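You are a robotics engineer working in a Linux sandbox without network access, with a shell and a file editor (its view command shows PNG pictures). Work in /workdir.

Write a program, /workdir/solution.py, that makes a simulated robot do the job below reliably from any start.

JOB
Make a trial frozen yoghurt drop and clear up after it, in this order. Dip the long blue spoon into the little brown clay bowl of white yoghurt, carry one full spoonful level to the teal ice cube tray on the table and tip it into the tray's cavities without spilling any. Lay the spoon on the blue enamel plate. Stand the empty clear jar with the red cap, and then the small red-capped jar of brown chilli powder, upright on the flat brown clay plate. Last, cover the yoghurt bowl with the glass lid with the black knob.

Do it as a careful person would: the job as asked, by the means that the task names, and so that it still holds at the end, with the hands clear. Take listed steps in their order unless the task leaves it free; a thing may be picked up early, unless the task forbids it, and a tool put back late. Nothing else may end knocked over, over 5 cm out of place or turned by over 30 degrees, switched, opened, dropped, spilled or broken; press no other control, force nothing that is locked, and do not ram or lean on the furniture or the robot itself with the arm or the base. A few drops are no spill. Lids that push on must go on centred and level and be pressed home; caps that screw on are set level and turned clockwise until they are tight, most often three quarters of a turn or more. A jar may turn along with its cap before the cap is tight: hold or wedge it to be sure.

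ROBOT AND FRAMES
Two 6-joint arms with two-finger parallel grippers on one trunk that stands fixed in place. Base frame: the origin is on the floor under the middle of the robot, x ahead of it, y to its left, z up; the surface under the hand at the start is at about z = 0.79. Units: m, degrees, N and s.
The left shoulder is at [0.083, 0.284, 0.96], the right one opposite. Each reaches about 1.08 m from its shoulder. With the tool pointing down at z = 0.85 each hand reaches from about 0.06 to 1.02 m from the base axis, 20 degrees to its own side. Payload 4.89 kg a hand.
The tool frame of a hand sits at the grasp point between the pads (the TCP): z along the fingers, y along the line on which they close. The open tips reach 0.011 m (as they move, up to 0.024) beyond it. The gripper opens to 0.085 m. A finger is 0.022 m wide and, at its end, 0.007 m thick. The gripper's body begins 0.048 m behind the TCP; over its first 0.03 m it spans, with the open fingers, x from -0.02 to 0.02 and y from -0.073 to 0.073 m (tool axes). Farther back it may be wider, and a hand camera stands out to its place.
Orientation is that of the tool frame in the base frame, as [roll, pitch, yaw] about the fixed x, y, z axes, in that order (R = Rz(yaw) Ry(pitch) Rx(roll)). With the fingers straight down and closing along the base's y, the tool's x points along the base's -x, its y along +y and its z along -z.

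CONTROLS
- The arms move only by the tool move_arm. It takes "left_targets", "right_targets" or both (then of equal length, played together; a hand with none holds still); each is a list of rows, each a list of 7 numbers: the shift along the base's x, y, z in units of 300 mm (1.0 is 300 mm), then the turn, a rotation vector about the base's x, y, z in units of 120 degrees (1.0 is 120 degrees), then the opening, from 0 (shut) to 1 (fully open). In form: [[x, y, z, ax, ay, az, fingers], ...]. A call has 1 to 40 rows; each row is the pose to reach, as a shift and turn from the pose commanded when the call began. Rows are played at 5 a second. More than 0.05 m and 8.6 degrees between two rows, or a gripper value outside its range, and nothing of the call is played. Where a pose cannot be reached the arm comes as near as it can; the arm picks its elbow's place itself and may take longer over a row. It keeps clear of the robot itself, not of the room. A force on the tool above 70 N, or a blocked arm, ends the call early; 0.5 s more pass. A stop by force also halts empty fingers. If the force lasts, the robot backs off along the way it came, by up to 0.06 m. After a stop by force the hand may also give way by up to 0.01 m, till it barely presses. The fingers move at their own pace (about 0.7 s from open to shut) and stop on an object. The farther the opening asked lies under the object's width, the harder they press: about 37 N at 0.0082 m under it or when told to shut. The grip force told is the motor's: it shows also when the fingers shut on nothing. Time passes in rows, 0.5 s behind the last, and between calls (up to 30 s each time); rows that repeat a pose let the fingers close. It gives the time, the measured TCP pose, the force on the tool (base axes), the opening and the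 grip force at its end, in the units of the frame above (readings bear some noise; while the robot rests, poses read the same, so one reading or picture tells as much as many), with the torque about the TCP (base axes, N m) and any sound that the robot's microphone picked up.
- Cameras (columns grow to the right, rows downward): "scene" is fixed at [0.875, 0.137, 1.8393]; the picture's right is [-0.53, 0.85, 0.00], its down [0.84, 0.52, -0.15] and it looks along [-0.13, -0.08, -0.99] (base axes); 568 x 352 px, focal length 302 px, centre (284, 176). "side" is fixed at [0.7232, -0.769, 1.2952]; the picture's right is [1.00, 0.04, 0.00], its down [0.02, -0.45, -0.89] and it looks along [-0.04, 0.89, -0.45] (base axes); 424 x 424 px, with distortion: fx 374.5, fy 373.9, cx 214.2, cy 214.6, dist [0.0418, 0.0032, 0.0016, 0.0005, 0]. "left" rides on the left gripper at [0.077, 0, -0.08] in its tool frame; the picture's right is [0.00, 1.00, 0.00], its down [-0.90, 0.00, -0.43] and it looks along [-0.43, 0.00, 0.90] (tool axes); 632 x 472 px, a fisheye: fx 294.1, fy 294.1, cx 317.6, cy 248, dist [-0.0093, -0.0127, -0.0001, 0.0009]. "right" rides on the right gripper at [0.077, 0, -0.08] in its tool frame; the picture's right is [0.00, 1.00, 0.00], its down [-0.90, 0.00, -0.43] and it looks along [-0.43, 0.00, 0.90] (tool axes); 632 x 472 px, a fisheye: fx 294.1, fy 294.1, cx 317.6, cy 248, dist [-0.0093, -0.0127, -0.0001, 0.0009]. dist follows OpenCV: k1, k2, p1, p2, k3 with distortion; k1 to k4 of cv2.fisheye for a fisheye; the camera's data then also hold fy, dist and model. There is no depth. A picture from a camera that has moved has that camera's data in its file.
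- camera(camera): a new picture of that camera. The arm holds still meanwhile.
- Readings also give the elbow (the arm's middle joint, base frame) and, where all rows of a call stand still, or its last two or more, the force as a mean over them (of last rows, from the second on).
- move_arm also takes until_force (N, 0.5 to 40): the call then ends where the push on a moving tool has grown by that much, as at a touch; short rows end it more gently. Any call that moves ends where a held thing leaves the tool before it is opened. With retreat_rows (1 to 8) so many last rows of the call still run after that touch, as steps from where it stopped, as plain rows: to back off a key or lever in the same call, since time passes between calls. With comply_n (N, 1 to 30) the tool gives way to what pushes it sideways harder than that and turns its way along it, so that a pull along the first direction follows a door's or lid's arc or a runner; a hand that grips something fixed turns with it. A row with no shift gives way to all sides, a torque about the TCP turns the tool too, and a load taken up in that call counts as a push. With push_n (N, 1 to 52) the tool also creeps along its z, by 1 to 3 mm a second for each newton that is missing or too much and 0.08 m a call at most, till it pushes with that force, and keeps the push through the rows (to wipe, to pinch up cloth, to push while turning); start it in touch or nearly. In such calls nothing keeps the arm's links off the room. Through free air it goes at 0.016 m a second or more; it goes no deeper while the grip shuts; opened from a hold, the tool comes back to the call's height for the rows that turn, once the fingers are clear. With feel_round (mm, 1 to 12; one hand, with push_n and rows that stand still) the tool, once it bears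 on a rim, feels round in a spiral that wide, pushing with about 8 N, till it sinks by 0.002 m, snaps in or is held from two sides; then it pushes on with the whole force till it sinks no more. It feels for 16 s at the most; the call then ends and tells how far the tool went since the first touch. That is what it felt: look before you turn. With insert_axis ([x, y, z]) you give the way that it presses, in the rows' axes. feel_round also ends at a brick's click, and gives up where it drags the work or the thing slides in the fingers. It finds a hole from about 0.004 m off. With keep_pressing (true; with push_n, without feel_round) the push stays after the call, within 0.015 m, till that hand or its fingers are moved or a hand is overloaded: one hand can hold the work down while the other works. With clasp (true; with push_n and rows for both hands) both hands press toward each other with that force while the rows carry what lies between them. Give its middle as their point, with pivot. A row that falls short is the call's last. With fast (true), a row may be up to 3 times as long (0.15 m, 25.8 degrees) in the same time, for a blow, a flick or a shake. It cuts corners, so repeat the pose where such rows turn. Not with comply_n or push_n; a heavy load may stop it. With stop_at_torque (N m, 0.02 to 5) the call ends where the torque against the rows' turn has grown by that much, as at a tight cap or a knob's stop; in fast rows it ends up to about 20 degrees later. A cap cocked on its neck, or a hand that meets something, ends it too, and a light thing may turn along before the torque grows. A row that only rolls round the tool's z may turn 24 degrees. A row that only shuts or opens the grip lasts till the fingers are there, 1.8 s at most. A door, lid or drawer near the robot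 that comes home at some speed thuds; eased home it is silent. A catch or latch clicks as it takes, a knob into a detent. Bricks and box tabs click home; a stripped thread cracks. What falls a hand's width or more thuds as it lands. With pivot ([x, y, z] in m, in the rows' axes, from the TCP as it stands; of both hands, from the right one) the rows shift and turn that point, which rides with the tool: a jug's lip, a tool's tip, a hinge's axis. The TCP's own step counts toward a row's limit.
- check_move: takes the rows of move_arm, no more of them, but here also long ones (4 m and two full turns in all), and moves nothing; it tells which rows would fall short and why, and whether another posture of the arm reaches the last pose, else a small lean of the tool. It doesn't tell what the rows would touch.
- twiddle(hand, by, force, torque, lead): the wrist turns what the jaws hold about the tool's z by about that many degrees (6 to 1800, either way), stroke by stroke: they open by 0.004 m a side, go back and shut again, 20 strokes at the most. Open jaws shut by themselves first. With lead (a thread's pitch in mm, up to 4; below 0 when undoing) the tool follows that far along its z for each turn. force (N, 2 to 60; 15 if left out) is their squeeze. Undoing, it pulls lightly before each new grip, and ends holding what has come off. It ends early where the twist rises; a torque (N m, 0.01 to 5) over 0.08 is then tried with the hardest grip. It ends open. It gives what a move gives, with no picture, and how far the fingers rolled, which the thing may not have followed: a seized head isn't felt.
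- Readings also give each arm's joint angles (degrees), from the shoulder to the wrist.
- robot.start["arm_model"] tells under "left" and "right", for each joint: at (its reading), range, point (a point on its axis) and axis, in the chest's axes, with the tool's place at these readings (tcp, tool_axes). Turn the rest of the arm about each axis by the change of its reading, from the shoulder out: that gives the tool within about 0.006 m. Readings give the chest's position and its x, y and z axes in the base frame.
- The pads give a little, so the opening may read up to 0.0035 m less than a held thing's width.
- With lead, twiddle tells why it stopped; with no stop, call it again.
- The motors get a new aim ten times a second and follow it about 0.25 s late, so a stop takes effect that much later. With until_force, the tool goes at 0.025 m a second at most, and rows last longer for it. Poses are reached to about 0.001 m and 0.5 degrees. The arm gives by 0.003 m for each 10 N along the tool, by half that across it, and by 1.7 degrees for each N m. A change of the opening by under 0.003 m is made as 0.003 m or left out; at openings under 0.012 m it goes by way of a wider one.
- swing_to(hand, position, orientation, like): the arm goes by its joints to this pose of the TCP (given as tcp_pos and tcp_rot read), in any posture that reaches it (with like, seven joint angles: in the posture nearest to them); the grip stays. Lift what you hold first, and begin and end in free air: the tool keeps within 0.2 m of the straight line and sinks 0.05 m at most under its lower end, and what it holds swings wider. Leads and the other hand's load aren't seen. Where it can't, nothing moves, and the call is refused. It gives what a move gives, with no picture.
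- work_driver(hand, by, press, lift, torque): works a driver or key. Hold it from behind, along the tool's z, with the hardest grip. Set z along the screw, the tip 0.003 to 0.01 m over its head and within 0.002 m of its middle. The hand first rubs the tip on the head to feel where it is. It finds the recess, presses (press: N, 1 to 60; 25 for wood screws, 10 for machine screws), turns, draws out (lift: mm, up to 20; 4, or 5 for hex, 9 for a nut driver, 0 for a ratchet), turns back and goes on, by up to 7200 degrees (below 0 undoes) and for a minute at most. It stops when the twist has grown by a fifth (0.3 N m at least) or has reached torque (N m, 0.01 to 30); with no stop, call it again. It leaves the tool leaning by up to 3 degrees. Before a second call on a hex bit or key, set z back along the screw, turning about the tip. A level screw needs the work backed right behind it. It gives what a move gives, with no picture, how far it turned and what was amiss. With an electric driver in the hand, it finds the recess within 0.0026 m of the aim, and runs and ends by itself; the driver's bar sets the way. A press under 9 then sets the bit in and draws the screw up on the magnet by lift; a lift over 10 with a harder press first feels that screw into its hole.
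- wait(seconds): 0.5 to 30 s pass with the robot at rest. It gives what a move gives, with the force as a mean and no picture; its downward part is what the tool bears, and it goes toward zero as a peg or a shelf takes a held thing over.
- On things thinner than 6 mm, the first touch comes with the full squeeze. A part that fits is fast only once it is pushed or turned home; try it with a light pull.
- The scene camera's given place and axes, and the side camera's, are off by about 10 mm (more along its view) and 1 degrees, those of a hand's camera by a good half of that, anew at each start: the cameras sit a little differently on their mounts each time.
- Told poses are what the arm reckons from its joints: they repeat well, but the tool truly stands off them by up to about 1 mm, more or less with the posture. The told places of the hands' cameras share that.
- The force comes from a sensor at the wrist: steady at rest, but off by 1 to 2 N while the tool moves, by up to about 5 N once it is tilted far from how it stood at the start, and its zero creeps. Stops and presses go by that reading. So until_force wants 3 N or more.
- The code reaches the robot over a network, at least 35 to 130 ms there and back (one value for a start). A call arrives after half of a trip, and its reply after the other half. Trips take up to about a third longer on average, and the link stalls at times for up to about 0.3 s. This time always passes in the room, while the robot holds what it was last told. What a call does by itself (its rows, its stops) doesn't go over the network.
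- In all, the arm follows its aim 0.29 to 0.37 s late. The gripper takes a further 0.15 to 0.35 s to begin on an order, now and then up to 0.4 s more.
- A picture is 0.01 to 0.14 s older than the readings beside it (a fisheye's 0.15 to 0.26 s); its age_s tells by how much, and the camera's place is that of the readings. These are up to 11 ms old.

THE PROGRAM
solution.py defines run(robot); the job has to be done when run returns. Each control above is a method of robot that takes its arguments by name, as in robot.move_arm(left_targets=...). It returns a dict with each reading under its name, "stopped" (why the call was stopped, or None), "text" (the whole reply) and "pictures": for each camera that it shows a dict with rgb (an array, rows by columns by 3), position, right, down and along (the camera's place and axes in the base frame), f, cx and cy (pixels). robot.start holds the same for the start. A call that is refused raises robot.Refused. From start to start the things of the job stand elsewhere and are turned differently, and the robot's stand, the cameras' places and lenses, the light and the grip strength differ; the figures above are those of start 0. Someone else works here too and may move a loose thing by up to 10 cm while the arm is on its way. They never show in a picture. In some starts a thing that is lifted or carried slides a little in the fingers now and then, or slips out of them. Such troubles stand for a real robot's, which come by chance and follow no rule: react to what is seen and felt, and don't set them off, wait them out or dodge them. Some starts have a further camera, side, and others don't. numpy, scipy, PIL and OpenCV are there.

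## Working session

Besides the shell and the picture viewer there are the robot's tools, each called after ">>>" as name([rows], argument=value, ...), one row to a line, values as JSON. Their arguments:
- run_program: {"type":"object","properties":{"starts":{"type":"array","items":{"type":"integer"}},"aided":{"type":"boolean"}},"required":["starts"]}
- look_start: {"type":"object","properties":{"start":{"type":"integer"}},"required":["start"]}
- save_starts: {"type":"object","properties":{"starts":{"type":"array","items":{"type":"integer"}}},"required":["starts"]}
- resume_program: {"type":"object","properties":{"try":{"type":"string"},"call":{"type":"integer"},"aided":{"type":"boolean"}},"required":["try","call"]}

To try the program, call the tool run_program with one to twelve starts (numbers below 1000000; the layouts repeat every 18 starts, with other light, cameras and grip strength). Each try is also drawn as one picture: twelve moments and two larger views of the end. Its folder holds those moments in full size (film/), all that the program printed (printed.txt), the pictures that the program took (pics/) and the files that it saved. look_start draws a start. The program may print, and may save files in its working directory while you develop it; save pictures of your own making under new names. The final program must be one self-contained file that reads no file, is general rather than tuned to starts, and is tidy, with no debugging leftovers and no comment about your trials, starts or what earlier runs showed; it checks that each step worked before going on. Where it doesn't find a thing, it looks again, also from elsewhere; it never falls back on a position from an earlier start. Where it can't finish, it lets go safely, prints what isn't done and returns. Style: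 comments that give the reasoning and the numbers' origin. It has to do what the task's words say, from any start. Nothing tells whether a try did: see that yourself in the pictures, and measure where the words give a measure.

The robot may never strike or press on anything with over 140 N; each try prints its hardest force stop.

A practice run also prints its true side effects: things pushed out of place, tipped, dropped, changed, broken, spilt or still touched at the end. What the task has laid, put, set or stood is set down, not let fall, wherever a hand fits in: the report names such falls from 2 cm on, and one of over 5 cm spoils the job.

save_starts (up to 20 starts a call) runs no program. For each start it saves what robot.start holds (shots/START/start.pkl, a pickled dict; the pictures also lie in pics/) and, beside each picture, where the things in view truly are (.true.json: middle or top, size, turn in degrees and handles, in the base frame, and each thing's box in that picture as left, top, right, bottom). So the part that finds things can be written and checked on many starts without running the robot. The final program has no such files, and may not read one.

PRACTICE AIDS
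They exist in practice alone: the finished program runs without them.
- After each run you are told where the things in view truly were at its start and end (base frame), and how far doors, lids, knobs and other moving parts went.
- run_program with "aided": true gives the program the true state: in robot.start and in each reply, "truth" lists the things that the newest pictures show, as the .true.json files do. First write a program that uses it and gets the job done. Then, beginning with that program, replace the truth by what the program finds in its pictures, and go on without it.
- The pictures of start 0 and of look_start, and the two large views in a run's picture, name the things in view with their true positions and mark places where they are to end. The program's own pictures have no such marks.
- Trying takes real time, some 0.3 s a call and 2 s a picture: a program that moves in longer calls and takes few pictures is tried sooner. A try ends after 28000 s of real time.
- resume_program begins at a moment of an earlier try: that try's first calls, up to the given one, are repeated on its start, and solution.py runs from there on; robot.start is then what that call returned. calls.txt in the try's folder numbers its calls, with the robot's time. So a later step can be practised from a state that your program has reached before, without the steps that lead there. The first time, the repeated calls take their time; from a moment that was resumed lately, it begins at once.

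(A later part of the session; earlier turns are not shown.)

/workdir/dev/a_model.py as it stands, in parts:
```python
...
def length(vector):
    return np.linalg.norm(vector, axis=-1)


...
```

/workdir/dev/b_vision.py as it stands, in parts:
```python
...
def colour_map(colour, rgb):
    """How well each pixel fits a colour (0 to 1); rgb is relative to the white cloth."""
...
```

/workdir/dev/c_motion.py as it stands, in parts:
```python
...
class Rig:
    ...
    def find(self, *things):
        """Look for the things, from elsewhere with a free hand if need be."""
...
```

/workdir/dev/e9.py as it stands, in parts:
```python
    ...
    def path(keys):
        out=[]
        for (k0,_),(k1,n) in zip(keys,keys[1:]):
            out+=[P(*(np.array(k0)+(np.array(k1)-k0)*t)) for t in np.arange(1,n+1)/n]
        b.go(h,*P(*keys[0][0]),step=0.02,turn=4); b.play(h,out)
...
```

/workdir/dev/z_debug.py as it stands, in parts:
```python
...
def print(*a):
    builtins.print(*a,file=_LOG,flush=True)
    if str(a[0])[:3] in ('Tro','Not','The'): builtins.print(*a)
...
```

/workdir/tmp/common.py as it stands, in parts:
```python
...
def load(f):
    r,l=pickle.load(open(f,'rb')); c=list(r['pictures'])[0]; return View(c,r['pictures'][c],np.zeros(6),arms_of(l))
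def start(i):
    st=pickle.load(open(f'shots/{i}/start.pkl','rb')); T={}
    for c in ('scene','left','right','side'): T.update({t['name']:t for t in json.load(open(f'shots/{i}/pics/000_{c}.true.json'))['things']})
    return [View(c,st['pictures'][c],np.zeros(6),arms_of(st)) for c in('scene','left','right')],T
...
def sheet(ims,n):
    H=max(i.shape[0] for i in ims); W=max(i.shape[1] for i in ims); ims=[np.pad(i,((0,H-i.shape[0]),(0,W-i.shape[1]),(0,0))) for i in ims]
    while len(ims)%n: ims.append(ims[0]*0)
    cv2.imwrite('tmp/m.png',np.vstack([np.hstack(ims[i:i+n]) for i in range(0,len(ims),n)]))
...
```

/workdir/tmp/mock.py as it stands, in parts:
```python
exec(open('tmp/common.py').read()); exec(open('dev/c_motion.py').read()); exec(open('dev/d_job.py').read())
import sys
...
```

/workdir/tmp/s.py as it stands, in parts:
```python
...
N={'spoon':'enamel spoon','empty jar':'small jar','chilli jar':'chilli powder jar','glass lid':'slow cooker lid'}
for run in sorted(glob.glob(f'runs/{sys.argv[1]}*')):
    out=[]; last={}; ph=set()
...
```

>>> run_program(starts=[46,47,48,49,50,51,52,53,54,55,56,57], aided=false)

```text
start 46: the program ran to its end; ended at 279 s after 220 calls; force stops 0; side effects: none; picture: runs/030_start46/film.png
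truly, at the start (base frame, m): enamel spoon middle [0.67, -0.239, 0.793], turned -90.0 degrees; nut bowl middle [0.649, 0.049, 0.811], turned -135.0 degrees; ice cube tray middle [0.67, 0.22, 0.806], turned 0.0 degrees; enamel plate middle [0.92, -0.14, 0.801], turned -90.0 degrees; small jar middle [0.83, -0.34, 0.854], turned -90.0 degrees; clay plate middle [0.92, 0.1, 0.801], turned -90.0 degrees; chilli powder jar middle [0.92, 0.29, 0.844], turned -90.0 degrees; slow cooker lid middle [0.359, 0.001, 0.821], turned -118.0 degrees; small jar cap middle [0.83, -0.34, 0.929], turned -90.0 degrees; chilli powder jar cap middle [0.92, 0.29, 0.909], turned -90.0 degrees
truly, at the end (base frame, m): enamel spoon middle [0.889, -0.119, 0.815], turned -35.0 degrees; nut bowl middle [0.649, 0.049, 0.811], turned -135.0 degrees; ice cube tray middle [0.67, 0.22, 0.806], turned 0.0 degrees; enamel plate middle [0.92, -0.14, 0.801], turned -90.0 degrees; small jar middle [0.947, 0.09, 0.858], turned -70.0 degrees; clay plate middle [0.92, 0.1, 0.801], turned -90.0 degrees; chilli powder jar middle [0.888, 0.124, 0.848], turned -100.0 degrees; slow cooker lid middle [0.651, 0.051, 0.863], turned -143.0 degrees
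The job is done.

start 47: the program ran to its end; ended at 276 s after 234 calls; force stops 0; side effects: none; picture: runs/030_start47/film.png
truly, at the start (base frame, m): enamel spoon middle [0.72, -0.139, 0.793], turned -90.0 degrees; nut bowl middle [0.7, 0.078, 0.811], turned -90.0 degrees; ice cube tray middle [0.72, 0.32, 0.806], turned 0.0 degrees; enamel plate middle [0.97, -0.04, 0.801], turned -90.0 degrees; small jar middle [0.88, -0.24, 0.854], turned -90.0 degrees; clay plate middle [0.97, 0.2, 0.801], turned -90.0 degrees; chilli powder jar middle [0.97, 0.39, 0.844], turned -90.0 degrees; slow cooker lid middle [0.409, 0.112, 0.821], turned -123.0 degrees; small jar cap middle [0.88, -0.24, 0.929], turned -90.0 degrees; chilli powder jar cap middle [0.97, 0.39, 0.909], turned -90.0 degrees
truly, at the end (base frame, m): enamel spoon middle [0.941, -0.012, 0.814], turned -45.0 degrees; nut bowl middle [0.7, 0.078, 0.811], turned -90.0 degrees; ice cube tray middle [0.72, 0.32, 0.806], turned 0.0 degrees; enamel plate middle [0.97, -0.04, 0.801], turned -90.0 degrees; small jar middle [0.999, 0.192, 0.858], turned -60.0 degrees; clay plate middle [0.97, 0.2, 0.801], turned -90.0 degrees; chilli powder jar middle [0.934, 0.209, 0.848], turned -103.0 degrees; slow cooker lid middle [0.7, 0.079, 0.863], turned -136.0 degrees
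The job is done.

start 48: the program ran to its end; ended at 254 s after 218 calls; force stops 0; side effects: none; picture: runs/030_start48/film.png
truly, at the start (base frame, m): enamel spoon middle [0.67, -0.139, 0.793], turned -90.0 degrees; nut bowl middle [0.673, 0.156, 0.811], turned 23.0 degrees; ice cube tray middle [0.67, 0.32, 0.806], turned 0.0 degrees; enamel plate middle [0.92, -0.04, 0.801], turned -90.0 degrees; small jar middle [0.83, -0.24, 0.854], turned -90.0 degrees; clay plate middle [0.92, 0.2, 0.801], turned -90.0 degrees; chilli powder jar middle [0.92, 0.39, 0.844], turned -90.0 degrees; slow cooker lid middle [0.406, 0.001, 0.821], turned 20.0 degrees; small jar cap middle [0.83, -0.24, 0.929], turned -90.0 degrees; chilli powder jar cap middle [0.92, 0.39, 0.909], turned -90.0 degrees
truly, at the end (base frame, m): enamel spoon middle [0.888, -0.021, 0.814], turned -30.0 degrees; nut bowl middle [0.673, 0.156, 0.811], turned 23.0 degrees; ice cube tray middle [0.67, 0.32, 0.806], turned 0.0 degrees; enamel plate middle [0.921, -0.041, 0.801], turned -90.0 degrees; small jar middle [0.948, 0.193, 0.858], turned -60.0 degrees; clay plate middle [0.92, 0.2, 0.801], turned -90.0 degrees; chilli powder jar middle [0.883, 0.211, 0.848], turned -104.0 degrees; slow cooker lid middle [0.672, 0.155, 0.863], turned 11.0 degrees
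The job is done.

start 49: the program ran to its end; ended at 258 s after 218 calls; force stops 0; side effects: none; picture: runs/030_start49/film.png
truly, at the start (base frame, m): enamel spoon middle [0.503, -0.219, 0.793], turned 57.0 degrees; nut bowl middle [0.672, 0.052, 0.811], turned -121.0 degrees; ice cube tray middle [0.67, 0.32, 0.806], turned 0.0 degrees; enamel plate middle [0.92, -0.04, 0.801], turned -90.0 degrees; small jar middle [0.83, -0.24, 0.854], turned -90.0 degrees; clay plate middle [0.92, 0.2, 0.801], turned -90.0 degrees; chilli powder jar middle [0.92, 0.39, 0.844], turned -90.0 degrees; slow cooker lid middle [0.389, 0.09, 0.821], turned 63.0 degrees; chilli powder jar cap middle [0.92, 0.39, 0.909], turned -90.0 degrees; small jar cap middle [0.83, -0.24, 0.929], turned -90.0 degrees
truly, at the end (base frame, m): enamel spoon middle [0.871, -0.051, 0.813], turned 11.0 degrees; nut bowl middle [0.672, 0.052, 0.811], turned -121.0 degrees; ice cube tray middle [0.67, 0.32, 0.806], turned 0.0 degrees; enamel plate middle [0.92, -0.04, 0.801], turned -90.0 degrees; small jar middle [0.948, 0.194, 0.858], turned -60.0 degrees; clay plate middle [0.92, 0.2, 0.801], turned -90.0 degrees; chilli powder jar middle [0.884, 0.212, 0.848], turned -100.0 degrees; slow cooker lid middle [0.674, 0.054, 0.863], turned 48.0 degrees
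The job is done.

start 50: the program ran to its end; ended at 266 s after 217 calls; force stops 0; side effects: none; picture: runs/030_start50/film.png
truly, at the start (base frame, m): enamel spoon middle [0.67, -0.139, 0.793], turned -90.0 degrees; nut bowl middle [0.682, 0.105, 0.811], turned 14.0 degrees; ice cube tray middle [0.67, 0.32, 0.806], turned 0.0 degrees; enamel plate middle [0.92, -0.04, 0.801], turned -90.0 degrees; small jar middle [0.83, -0.24, 0.854], turned -90.0 degrees; clay plate middle [0.92, 0.2, 0.801], turned -90.0 degrees; chilli powder jar middle [0.92, 0.39, 0.844], turned -90.0 degrees; slow cooker lid middle [0.348, -0.026, 0.821], turned 63.0 degrees; small jar cap middle [0.83, -0.24, 0.929], turned -90.0 degrees
truly, at the end (base frame, m): enamel spoon middle [0.884, -0.038, 0.815], turned -5.0 degrees; nut bowl middle [0.682, 0.105, 0.811], turned 14.0 degrees; ice cube tray middle [0.67, 0.32, 0.806], turned 0.0 degrees; enamel plate middle [0.921, -0.041, 0.801], turned -90.0 degrees; small jar middle [0.949, 0.193, 0.858], turned -60.0 degrees; clay plate middle [0.92, 0.2, 0.801], turned -90.0 degrees; chilli powder jar middle [0.884, 0.211, 0.848], turned -102.0 degrees; slow cooker lid middle [0.679, 0.104, 0.863], turned 99.0 degrees
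The job is done.

start 51: the program ran to its end; ended at 342 s after 262 calls; force stops 0; side effects: none; picture: runs/030_start51/film.png
truly, at the start (base frame, m): enamel spoon middle [0.547, -0.118, 0.793], turned 2.0 degrees; nut bowl middle [0.689, 0.163, 0.811], turned -173.0 degrees; ice cube tray middle [0.72, 0.32, 0.806], turned 0.0 degrees; enamel plate middle [0.97, -0.04, 0.801], turned -90.0 degrees; small jar middle [0.88, -0.24, 0.854], turned -90.0 degrees; clay plate middle [0.97, 0.2, 0.801], turned -90.0 degrees; chilli powder jar middle [0.97, 0.39, 0.844], turned -90.0 degrees; slow cooker lid middle [0.461, 0.12, 0.821], turned -9.0 degrees; small jar cap middle [0.88, -0.24, 0.929], turned -90.0 degrees
truly, at the end (base frame, m): enamel spoon middle [0.913, -0.015, 0.812], turned -25.0 degrees; nut bowl middle [0.689, 0.163, 0.811], turned -173.0 degrees; ice cube tray middle [0.72, 0.322, 0.806], turned 0.0 degrees; enamel plate middle [0.97, -0.04, 0.801], turned -90.0 degrees; small jar middle [0.998, 0.195, 0.858], turned -60.0 degrees; clay plate middle [0.97, 0.2, 0.801], turned -90.0 degrees; chilli powder jar middle [0.934, 0.213, 0.848], turned -100.0 degrees; slow cooker lid middle [0.692, 0.161, 0.863], turned 6.0 degrees
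Trouble while trying to tip a spoonful of yoghurt into the tray: the spoon slipped out of the hand.
The job is done.

start 52: the program ran to its end; ended at 276 s after 229 calls; force stops 0; side effects: none; picture: runs/030_start52/film.png
truly, at the start (base frame, m): enamel spoon middle [0.67, -0.139, 0.793], turned -90.0 degrees; nut bowl middle [0.663, 0.085, 0.811], turned 90.0 degrees; ice cube tray middle [0.67, 0.32, 0.806], turned 0.0 degrees; enamel plate middle [0.92, -0.04, 0.801], turned -90.0 degrees; small jar middle [0.83, -0.24, 0.854], turned -90.0 degrees; clay plate middle [0.92, 0.2, 0.801], turned -90.0 degrees; chilli powder jar middle [0.92, 0.39, 0.844], turned -90.0 degrees; slow cooker lid middle [0.411, -0.078, 0.821], turned -127.0 degrees; small jar cap middle [0.83, -0.24, 0.929], turned -90.0 degrees; chilli powder jar cap middle [0.92, 0.39, 0.909], turned -90.0 degrees
truly, at the end (base frame, m): enamel spoon middle [0.882, -0.04, 0.814], turned 0.0 degrees; nut bowl middle [0.663, 0.085, 0.811], turned 90.0 degrees; ice cube tray middle [0.67, 0.32, 0.806], turned 0.0 degrees; enamel plate middle [0.92, -0.04, 0.801], turned -90.0 degrees; small jar middle [0.948, 0.194, 0.858], turned -60.0 degrees; clay plate middle [0.92, 0.2, 0.801], turned -90.0 degrees; chilli powder jar middle [0.882, 0.211, 0.848], turned -100.0 degrees; slow cooker lid middle [0.663, 0.082, 0.863], turned -102.0 degrees
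The job is done.

start 53: the program ran to its end; ended at 274 s after 234 calls; force stops 0; side effects: none; picture: runs/030_start53/film.png
truly, at the start (base frame, m): enamel spoon middle [0.67, -0.139, 0.793], turned -90.0 degrees; nut bowl middle [0.689, 0.154, 0.811], turned 180.0 degrees; ice cube tray middle [0.67, 0.32, 0.806], turned 0.0 degrees; enamel plate middle [0.92, -0.04, 0.801], turned -90.0 degrees; small jar middle [0.83, -0.24, 0.854], turned -90.0 degrees; clay plate middle [0.92, 0.2, 0.801], turned -90.0 degrees; chilli powder jar middle [0.92, 0.39, 0.844], turned -90.0 degrees; slow cooker lid middle [0.405, -0.053, 0.821], turned -88.0 degrees; small jar cap middle [0.83, -0.24, 0.929], turned -90.0 degrees
truly, at the end (base frame, m): enamel spoon middle [0.886, -0.025, 0.814], turned -25.0 degrees; nut bowl middle [0.689, 0.154, 0.811], turned 180.0 degrees; ice cube tray middle [0.67, 0.32, 0.806], turned 0.0 degrees; enamel plate middle [0.92, -0.04, 0.801], turned -90.0 degrees; small jar middle [0.95, 0.19, 0.858], turned -60.0 degrees; clay plate middle [0.92, 0.2, 0.801], turned -90.0 degrees; chilli powder jar middle [0.884, 0.207, 0.848], turned -100.0 degrees; slow cooker lid middle [0.693, 0.153, 0.863], turned -98.0 degrees
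The job is done.

start 54: the program ran to its end; ended at 322 s after 262 calls; force stops 0; side effects: none; picture: runs/030_start54/film.png
truly, at the start (base frame, m): enamel spoon middle [0.72, -0.139, 0.793], turned -90.0 degrees; nut bowl middle [0.7, 0.078, 0.811], turned -90.0 degrees; ice cube tray middle [0.72, 0.32, 0.806], turned 0.0 degrees; enamel plate middle [0.918, -0.037, 0.801], turned 89.0 degrees; small jar middle [0.88, -0.24, 0.854], turned -90.0 degrees; clay plate middle [0.97, 0.2, 0.801], turned -90.0 degrees; chilli powder jar middle [0.97, 0.39, 0.844], turned -90.0 degrees; slow cooker lid middle [0.424, 0.063, 0.821], turned -119.0 degrees; small jar cap middle [0.88, -0.24, 0.929], turned -90.0 degrees
truly, at the end (base frame, m): enamel spoon middle [0.88, -0.044, 0.814], turned 5.0 degrees; nut bowl middle [0.7, 0.078, 0.811], turned -90.0 degrees; ice cube tray middle [0.72, 0.32, 0.806], turned 0.0 degrees; enamel plate middle [0.918, -0.037, 0.801], turned 89.0 degrees; small jar middle [0.998, 0.195, 0.858], turned -60.0 degrees; clay plate middle [0.97, 0.2, 0.801], turned -90.0 degrees; chilli powder jar middle [0.932, 0.195, 0.848], turned -99.0 degrees; slow cooker lid middle [0.701, 0.08, 0.863], turned -129.0 degrees
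The job is done.

start 55: the program ran to its end; ended at 278 s after 235 calls; force stops 0; side effects: none; picture: runs/030_start55/film.png
truly, at the start (base frame, m): enamel spoon middle [0.67, -0.239, 0.793], turned -90.0 degrees; nut bowl middle [0.695, 0.045, 0.811], turned 160.0 degrees; ice cube tray middle [0.67, 0.22, 0.806], turned 0.0 degrees; enamel plate middle [0.92, -0.14, 0.801], turned -90.0 degrees; small jar middle [0.83, -0.34, 0.854], turned -90.0 degrees; clay plate middle [0.92, 0.1, 0.801], turned -90.0 degrees; chilli powder jar middle [0.92, 0.29, 0.844], turned -90.0 degrees; slow cooker lid middle [0.396, -0.008, 0.821], turned 150.0 degrees; small jar cap middle [0.83, -0.34, 0.929], turned -90.0 degrees; chilli powder jar cap middle [0.92, 0.29, 0.909], turned -90.0 degrees
truly, at the end (base frame, m): enamel spoon middle [0.885, -0.13, 0.814], turned -20.0 degrees; nut bowl middle [0.695, 0.045, 0.811], turned 160.0 degrees; ice cube tray middle [0.67, 0.22, 0.806], turned 0.0 degrees; enamel plate middle [0.92, -0.14, 0.801], turned -90.0 degrees; small jar middle [0.949, 0.093, 0.858], turned -70.0 degrees; clay plate middle [0.92, 0.1, 0.801], turned -90.0 degrees; chilli powder jar middle [0.884, 0.109, 0.848], turned -99.0 degrees; slow cooker lid middle [0.697, 0.042, 0.863], turned 169.0 degrees
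The job is done.

start 56: the program ran to its end; ended at 291 s after 218 calls; force stops 0; side effects: none; picture: runs/030_start56/film.png
truly, at the start (base frame, m): enamel spoon middle [0.677, -0.1, 0.793], turned 172.0 degrees; nut bowl middle [0.685, 0.1, 0.811], turned 51.0 degrees; ice cube tray middle [0.72, 0.32, 0.806], turned 0.0 degrees; enamel plate middle [0.97, -0.04, 0.801], turned -90.0 degrees; small jar middle [0.88, -0.24, 0.854], turned -90.0 degrees; clay plate middle [0.97, 0.2, 0.801], turned -90.0 degrees; chilli powder jar middle [0.97, 0.39, 0.844], turned -90.0 degrees; slow cooker lid middle [0.452, 0.192, 0.821], turned 2.0 degrees; small jar cap middle [0.88, -0.24, 0.929], turned -90.0 degrees; chilli powder jar cap middle [0.97, 0.39, 0.909], turned -90.0 degrees
truly, at the end (base frame, m): enamel spoon middle [0.936, -0.026, 0.814], turned -25.0 degrees; nut bowl middle [0.685, 0.1, 0.811], turned 51.0 degrees; ice cube tray middle [0.72, 0.32, 0.806], turned 0.0 degrees; enamel plate middle [0.97, -0.04, 0.801], turned -90.0 degrees; small jar middle [0.999, 0.196, 0.858], turned -60.0 degrees; clay plate middle [0.97, 0.2, 0.801], turned -90.0 degrees; chilli powder jar middle [0.931, 0.212, 0.848], turned -100.0 degrees; slow cooker lid middle [0.684, 0.097, 0.863], turned 7.0 degrees
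The job is done.

start 57: the program ran to its end; ended at 259 s after 217 calls; force stops 0; side effects: none; picture: runs/030_start57/film.png
truly, at the start (base frame, m): enamel spoon middle [0.585, -0.095, 0.793], turned 5.0 degrees; nut bowl middle [0.68, 0.122, 0.811], turned -23.0 degrees; ice cube tray middle [0.67, 0.32, 0.806], turned 0.0 degrees; enamel plate middle [0.92, -0.04, 0.801], turned -90.0 degrees; small jar middle [0.83, -0.24, 0.854], turned -90.0 degrees; clay plate middle [0.92, 0.2, 0.801], turned -90.0 degrees; chilli powder jar middle [0.92, 0.39, 0.844], turned -90.0 degrees; slow cooker lid middle [0.468, 0.061, 0.821], turned -91.0 degrees; small jar cap middle [0.83, -0.24, 0.929], turned -90.0 degrees; chilli powder jar cap middle [0.92, 0.39, 0.909], turned -90.0 degrees
truly, at the end (base frame, m): enamel spoon middle [0.869, -0.025, 0.813], turned -17.0 degrees; nut bowl middle [0.68, 0.122, 0.811], turned -23.0 degrees; ice cube tray middle [0.67, 0.32, 0.806], turned 0.0 degrees; enamel plate middle [0.92, -0.04, 0.801], turned -90.0 degrees; small jar middle [0.949, 0.191, 0.858], turned -60.0 degrees; clay plate middle [0.92, 0.2, 0.801], turned -90.0 degrees; chilli powder jar middle [0.882, 0.208, 0.848], turned -100.0 degrees; slow cooker lid middle [0.68, 0.122, 0.863], turned -78.0 degrees
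The job is done.
```

View /workdir/runs/030_start51/film.png

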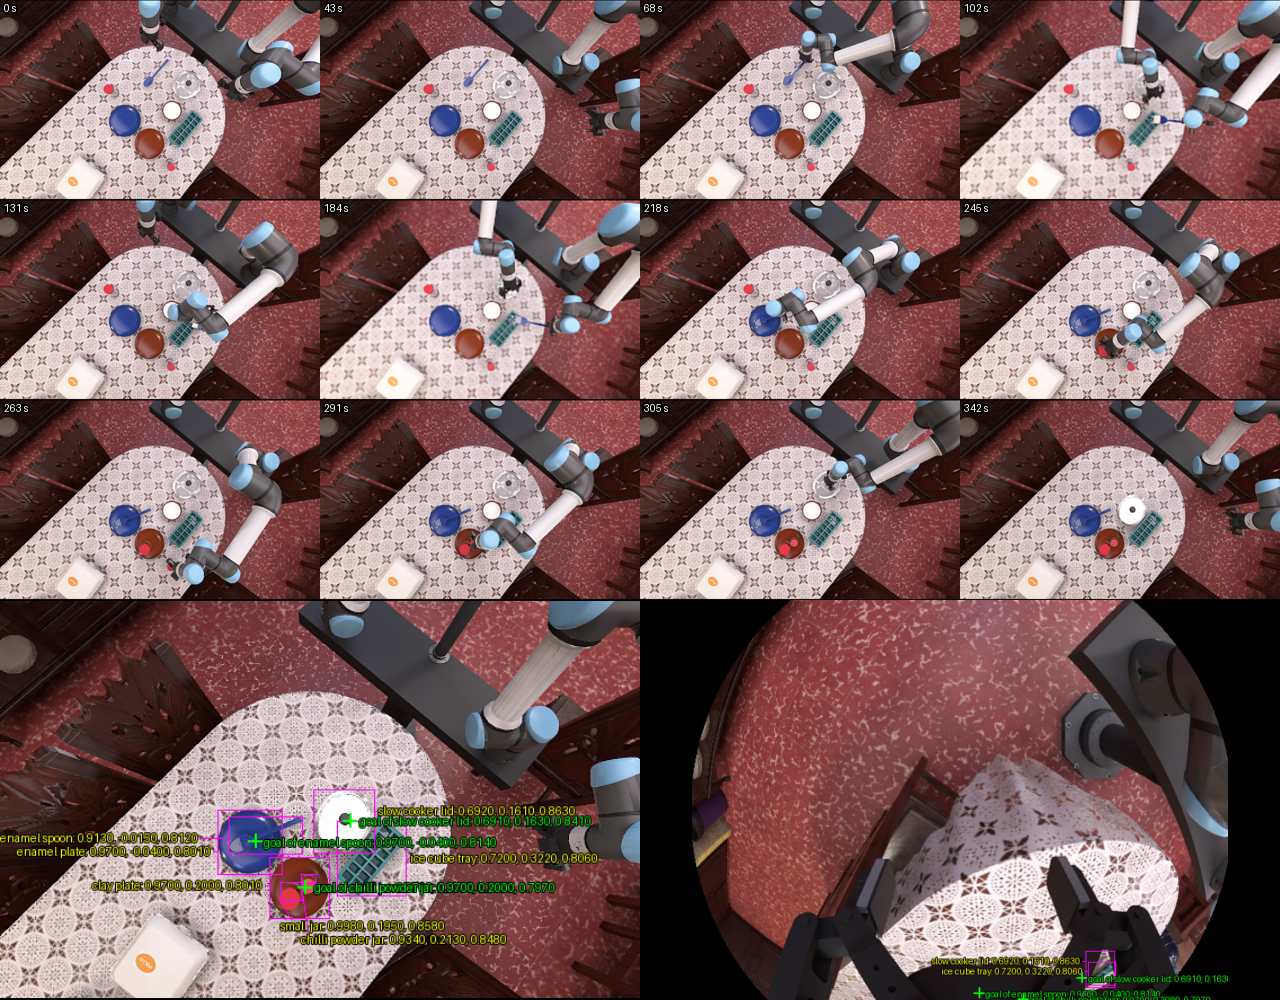

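```bash
cd /workdir; rm -rf dev_bak3; cp -r dev dev_bak3; cp solution.py dev_bak3/solution_030.py; ls runs/030_start51 runs/030_start51/film; ls runs/030_start51/pics | grep png | tr '\n' ' '; echo; cat runs/030_start51/pics/$(ls runs/030_start51/pics | grep json | sed -n 30p); for s in 51 54 57; do echo; echo $s; awk '{printf "%s", substr($4,1,1)}' runs/030_start$s/calls.txt | sed 's/wccc/L/g'; done
```

```text
runs/030_start51:
calls.txt
film
film.png
pics
printed.txt
solution.py

runs/030_start51/film:
00_0s.png
01_43s.png
02_68s.png
03_102s.png
04_131s.png
05_184s.png
06_218s.png
07_245s.png
08_263s.png
09_291s.png
10_305s.png
11_342s.png
000_left.png 000_right.png 000_scene.png 000_side.png 004_left.png 005_right.png 008_left.png 009_right.png 013_left.png 014_right.png 018_left.png 019_right.png 023_scene.png 026_scene.png 027_left.png 028_right.png 030_scene.png 031_left.png 032_right.png 036_scene.png 037_left.png 038_right.png 043_scene.png 044_left.png 045_right.png 052_scene.png 053_left.png 054_right.png 059_scene.png 060_left.png 061_right.png 064_scene.png 065_left.png 066_right.png 070_scene.png 071_left.png 072_right.png 078_scene.png 079_left.png 080_right.png 084_scene.png 085_left.png 086_right.png 095_scene.png 096_left.png 097_right.png 100_scene.png 101_left.png 102_right.png 106_scene.png 107_left.png 108_right.png 113_scene.png 114_left.png 115_right.png 119_scene.png 120_left.png 121_right.png 131_scene.png 132_left.png 133_right.png 136_scene.png 137_left.png 138_right.png 144_scene.png 145_left.png 146_right.png 149_scene.png 150_left.png 151_right.png 153_scene.png 154_left.png 155_right.png 160_scene.png 161_left.png 162_right.png 168_scene.png 169_left.png 170_right.png 172_scene.png 173_left.png 174_right.png 176_scene.png 177_left.png 178_right.png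 181_scene.png 182_left.png 183_right.png 187_scene.png 188_left.png 189_right.png 193_left.png 197_scene.png 198_left.png 199_right.png 205_scene.png 206_left.png 207_right.png 209_scene.png 210_left.png 211_right.png 213_scene.png 214_left.png 215_right.png 218_scene.png 219_left.png 220_right.png 224_scene.png 225_left.png 226_right.png 230_left.png 233_scene.png 234_left.png 235_right.png 241_scene.png 242_left.png 243_right.png 245_scene.png 246_left.png 247_right.png 249_scene.png 250_left.png 251_right.png 254_scene.png 255_left.png 256_right.png 260_scene.png 261_left.png 262_right.png 268_scene.png 269_left.png 270_right.png 276_scene.png 277_left.png 278_right.png 282_scene.png 283_left.png 284_right.png 
{"position": [0.5122, 0.3734, 0.9762], "right": [0.7611, 0.6487, -0.0008], "down": [0.5847, -0.6855, 0.4338], "along": [0.2808, -0.3306, -0.901], "f": 294.1, "cx": 317.6, "cy": 248.0, "fy": 294.1, "dist": [-0.0093, -0.0127, -0.0001, 0.0009], "model": "fisheye", "age_s": 0.165}
51
mwccmwccmwccmwccmwcLLmLmmLmmmmLmmLmLmLmmmLmLmmmmmLLmLmmLmmLmmmmmmLmLmmmLmLLmmLmmmmLLLmLmmLmmwcmLmmmmLLLmLmmLmmwcmLmmmmLLLmLmmLmmmmLmmmmLmmL
54
mwccmwccmwccmwccmwcLLmLmmLmmmmLmmLmLmLmmmmLmLmmmLLLmmLmmmmLLLmLmmLmmwcmLmmmmLLLmLmmLmmwcmmmLmLmmLmmwcmmmLmLmmLmmwcmLmmmmLLLmmLmmLmmmmLmmmmLmmL
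57
mwccmwccmwccmwccmwcLLmLmmLmmmmLmmLmLmLmmmLmLmmmLmLLmmLmmmmLLLmLmmLmmwcmLmmmmLLLmLmmLmmwcmLmmmmLLLmLmmLmmmmLmmmmLmmL
```

```bash
cd /workdir; cat > tmp/pp.py <<'EOF'
# pp.py rundir cols name...
exec(open('tmp/common.py').read())
import sys
ims=[]
for n in sys.argv[3:]:
    im=cv2.imread(f'runs/{sys.argv[1]}/pics/{n}.png')
    if 'scene' in n: im=cv2.resize(im[130:307,210:447],(632,472),interpolation=cv2.INTER_CUBIC)
    cv2.putText(im,n,(5,20),0,0.7,(0,255,255),2); ims.append(im)
sheet(ims,int(sys.argv[2]))
EOF
python3 tmp/pp.py 030_start51 3 080_right 086_right 095_scene 096_left 097_right 114_left 133_right 146_right 151_right; sed -n 68,100p runs/030_start51/calls.txt | tr '\n' ';'
```

```text
68 96.6 s camera;69 96.7 s camera;70 101.1 s move_arm;71 102.2 s wait;72 102.4 s camera;73 102.5 s camera;74 102.7 s camera;75 107.0 s move_arm;76 108.0 s move_arm;77 110.2 s move_arm;78 111.8 s move_arm;79 113.0 s move_arm;80 114.1 s wait;81 114.2 s camera;82 114.3 s camera;83 114.5 s camera;84 120.8 s wait;85 120.9 s camera;86 121.1 s camera;87 121.2 s camera;88 129.8 s move_arm;89 130.9 s wait;90 131.1 s camera;91 131.2 s camera;92 131.3 s camera;93 136.0 s move_arm;94 139.8 s move_arm;95 140.9 s wait;96 141.0 s camera;97 141.2 s camera;98 141.3 s camera;99 144.0 s move_arm;100 146.9 s move_arm;
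```

View /workdir/tmp/m.png

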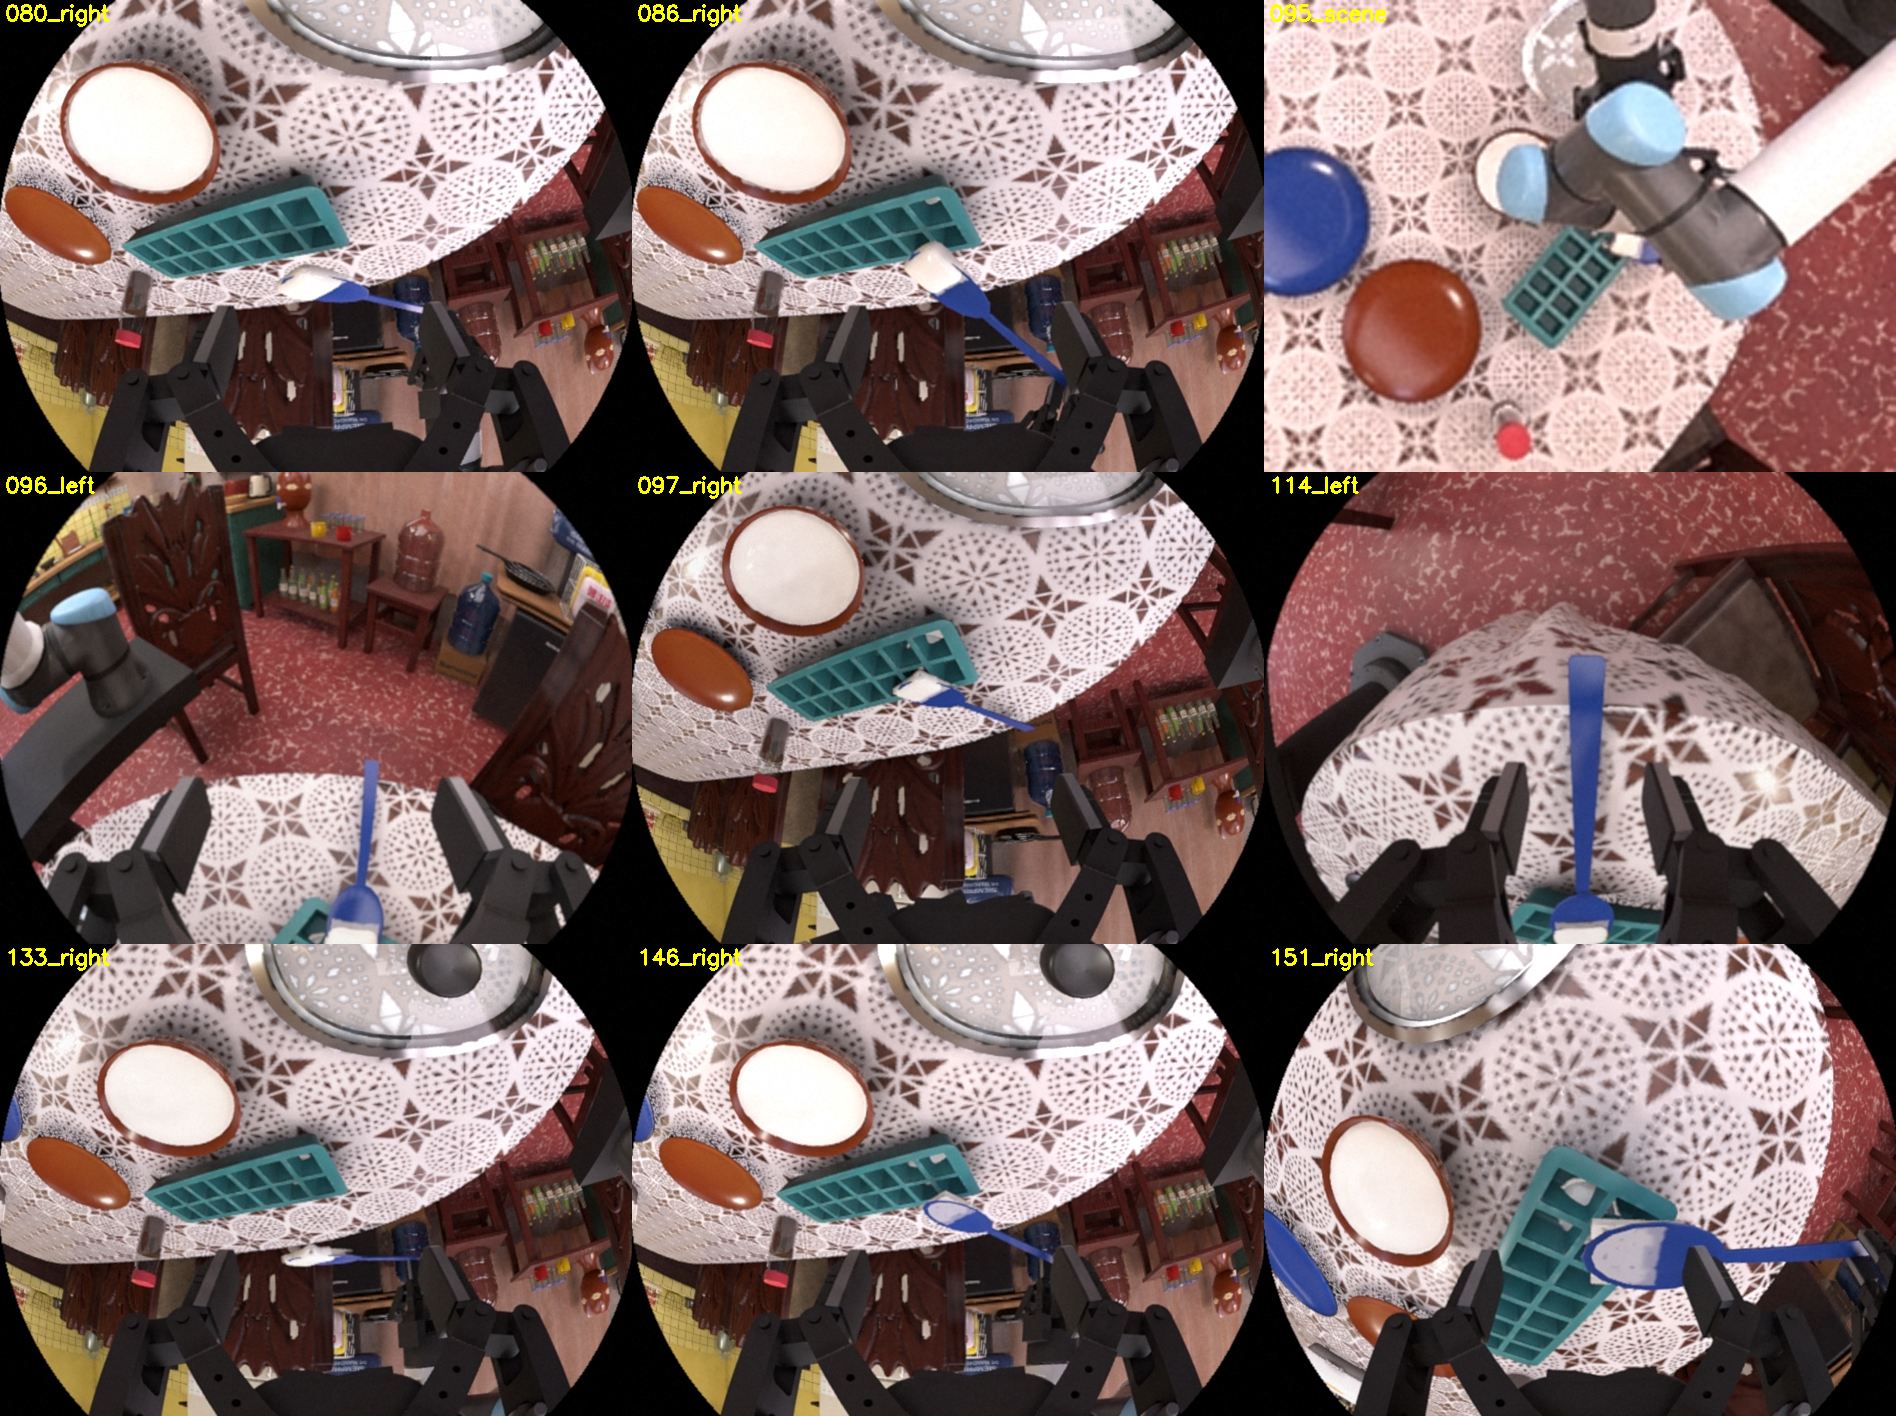

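```bash
cd /workdir; cat > tmp/ck.py <<'EOF'
# loaded spoon over the tray, and the tray afterwards, for clean-build runs
exec(open('tmp/common.py').read())
import sys,re,os
ims=[]
def crop(f,colour,half):
    im=cv2.imread(f); m=(colour_map(colour,im[...,::-1]/220.)>0.6).astype(np.uint8); m=cv2.dilate(m,np.ones((5,5),np.uint8))
    n,lab,st,c=cv2.connectedComponentsWithStats(m); x,y=c[1+st[1:,4].argmax()].astype(int) if n>1 else (316,236)
    im=np.pad(im,((half,half),(half,half),(0,0)))[y:y+2*half,x:x+2*half]; return cv2.resize(im[::-1,::-1],(300,300),interpolation=cv2.INTER_CUBIC)
for run in sorted(glob.glob(f'runs/{sys.argv[1]}*')):
    s=''.join(l.split()[3][0] for l in open(run+'/calls.txt')).replace('wccc','L')
    L=[int(os.path.basename(f)[:3]) for f in sorted(glob.glob(run+'/pics/*_scene.png'))][2:]
    first=s.find('wcm',20); m=list(re.finditer('LmLmmmL',s[:first]))[-1]; k=s[:m.start()].count('L')
    ims_=[]
    fs=lambda n:[f'{run}/pics/{n+1:03d}_left.png',f'{run}/pics/{n+2:03d}_right.png']
    pos=lambda f:np.array(json.load(open(f[:-3]+'json'))['position'])
    w=int(np.argmin([length(pos(a)-pos(b)) for a,b in zip(fs(L[k]),fs(L[k+1]))]))
    a=crop(fs(L[k])[w],'teal',170); cv2.putText(a,run[-2:],(5,25),0,0.9,(0,255,255),2)
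    ims+=[a,crop(fs(L[k+3])[w],'teal',150),crop(f'{run}/pics/{L[-1]:03d}_scene.png','teal',105)]
    print(run,s.count('wcm'),'jar lifts')
sheet(ims,6)
EOF
python3 tmp/ck.py 030
```

```text
runs/030_start46 2 jar lifts
runs/030_start47 2 jar lifts
runs/030_start48 2 jar lifts
runs/030_start49 2 jar lifts
runs/030_start50 2 jar lifts
runs/030_start51 2 jar lifts
runs/030_start52 2 jar lifts
runs/030_start53 2 jar lifts
runs/030_start54 4 jar lifts
runs/030_start55 2 jar lifts
runs/030_start56 2 jar lifts
runs/030_start57 2 jar lifts
```

View /workdir/tmp/m.png

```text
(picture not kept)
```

```bash
cd /workdir; cmp solution.py runs/030_start54/solution.py && echo same; cat > tmp/js.py <<'EOF'
# the slide pictures of clean-build runs
exec(open('tmp/common.py').read())
import sys,os
ims=[]
for run in sorted(glob.glob(f'runs/{sys.argv[1]}*')):
    fs=sorted(os.path.basename(f) for f in glob.glob(run+'/pics/*.png')); N={int(f[:3]) for f in fs}
    for f in fs:
        n=int(f[:3])
        if n>40 and n-1 not in N and n+1 not in N:
            im=cv2.imread(f'{run}/pics/{f}')[120:440,160:480].copy(); cv2.putText(im,run[-2:]+' '+f[:5],(5,22),0,0.7,(0,255,255),2); ims.append(cv2.resize(im,(256,256)))
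sheet(ims,7)
EOF
python3 tmp/js.py 030
```

```text
same
```

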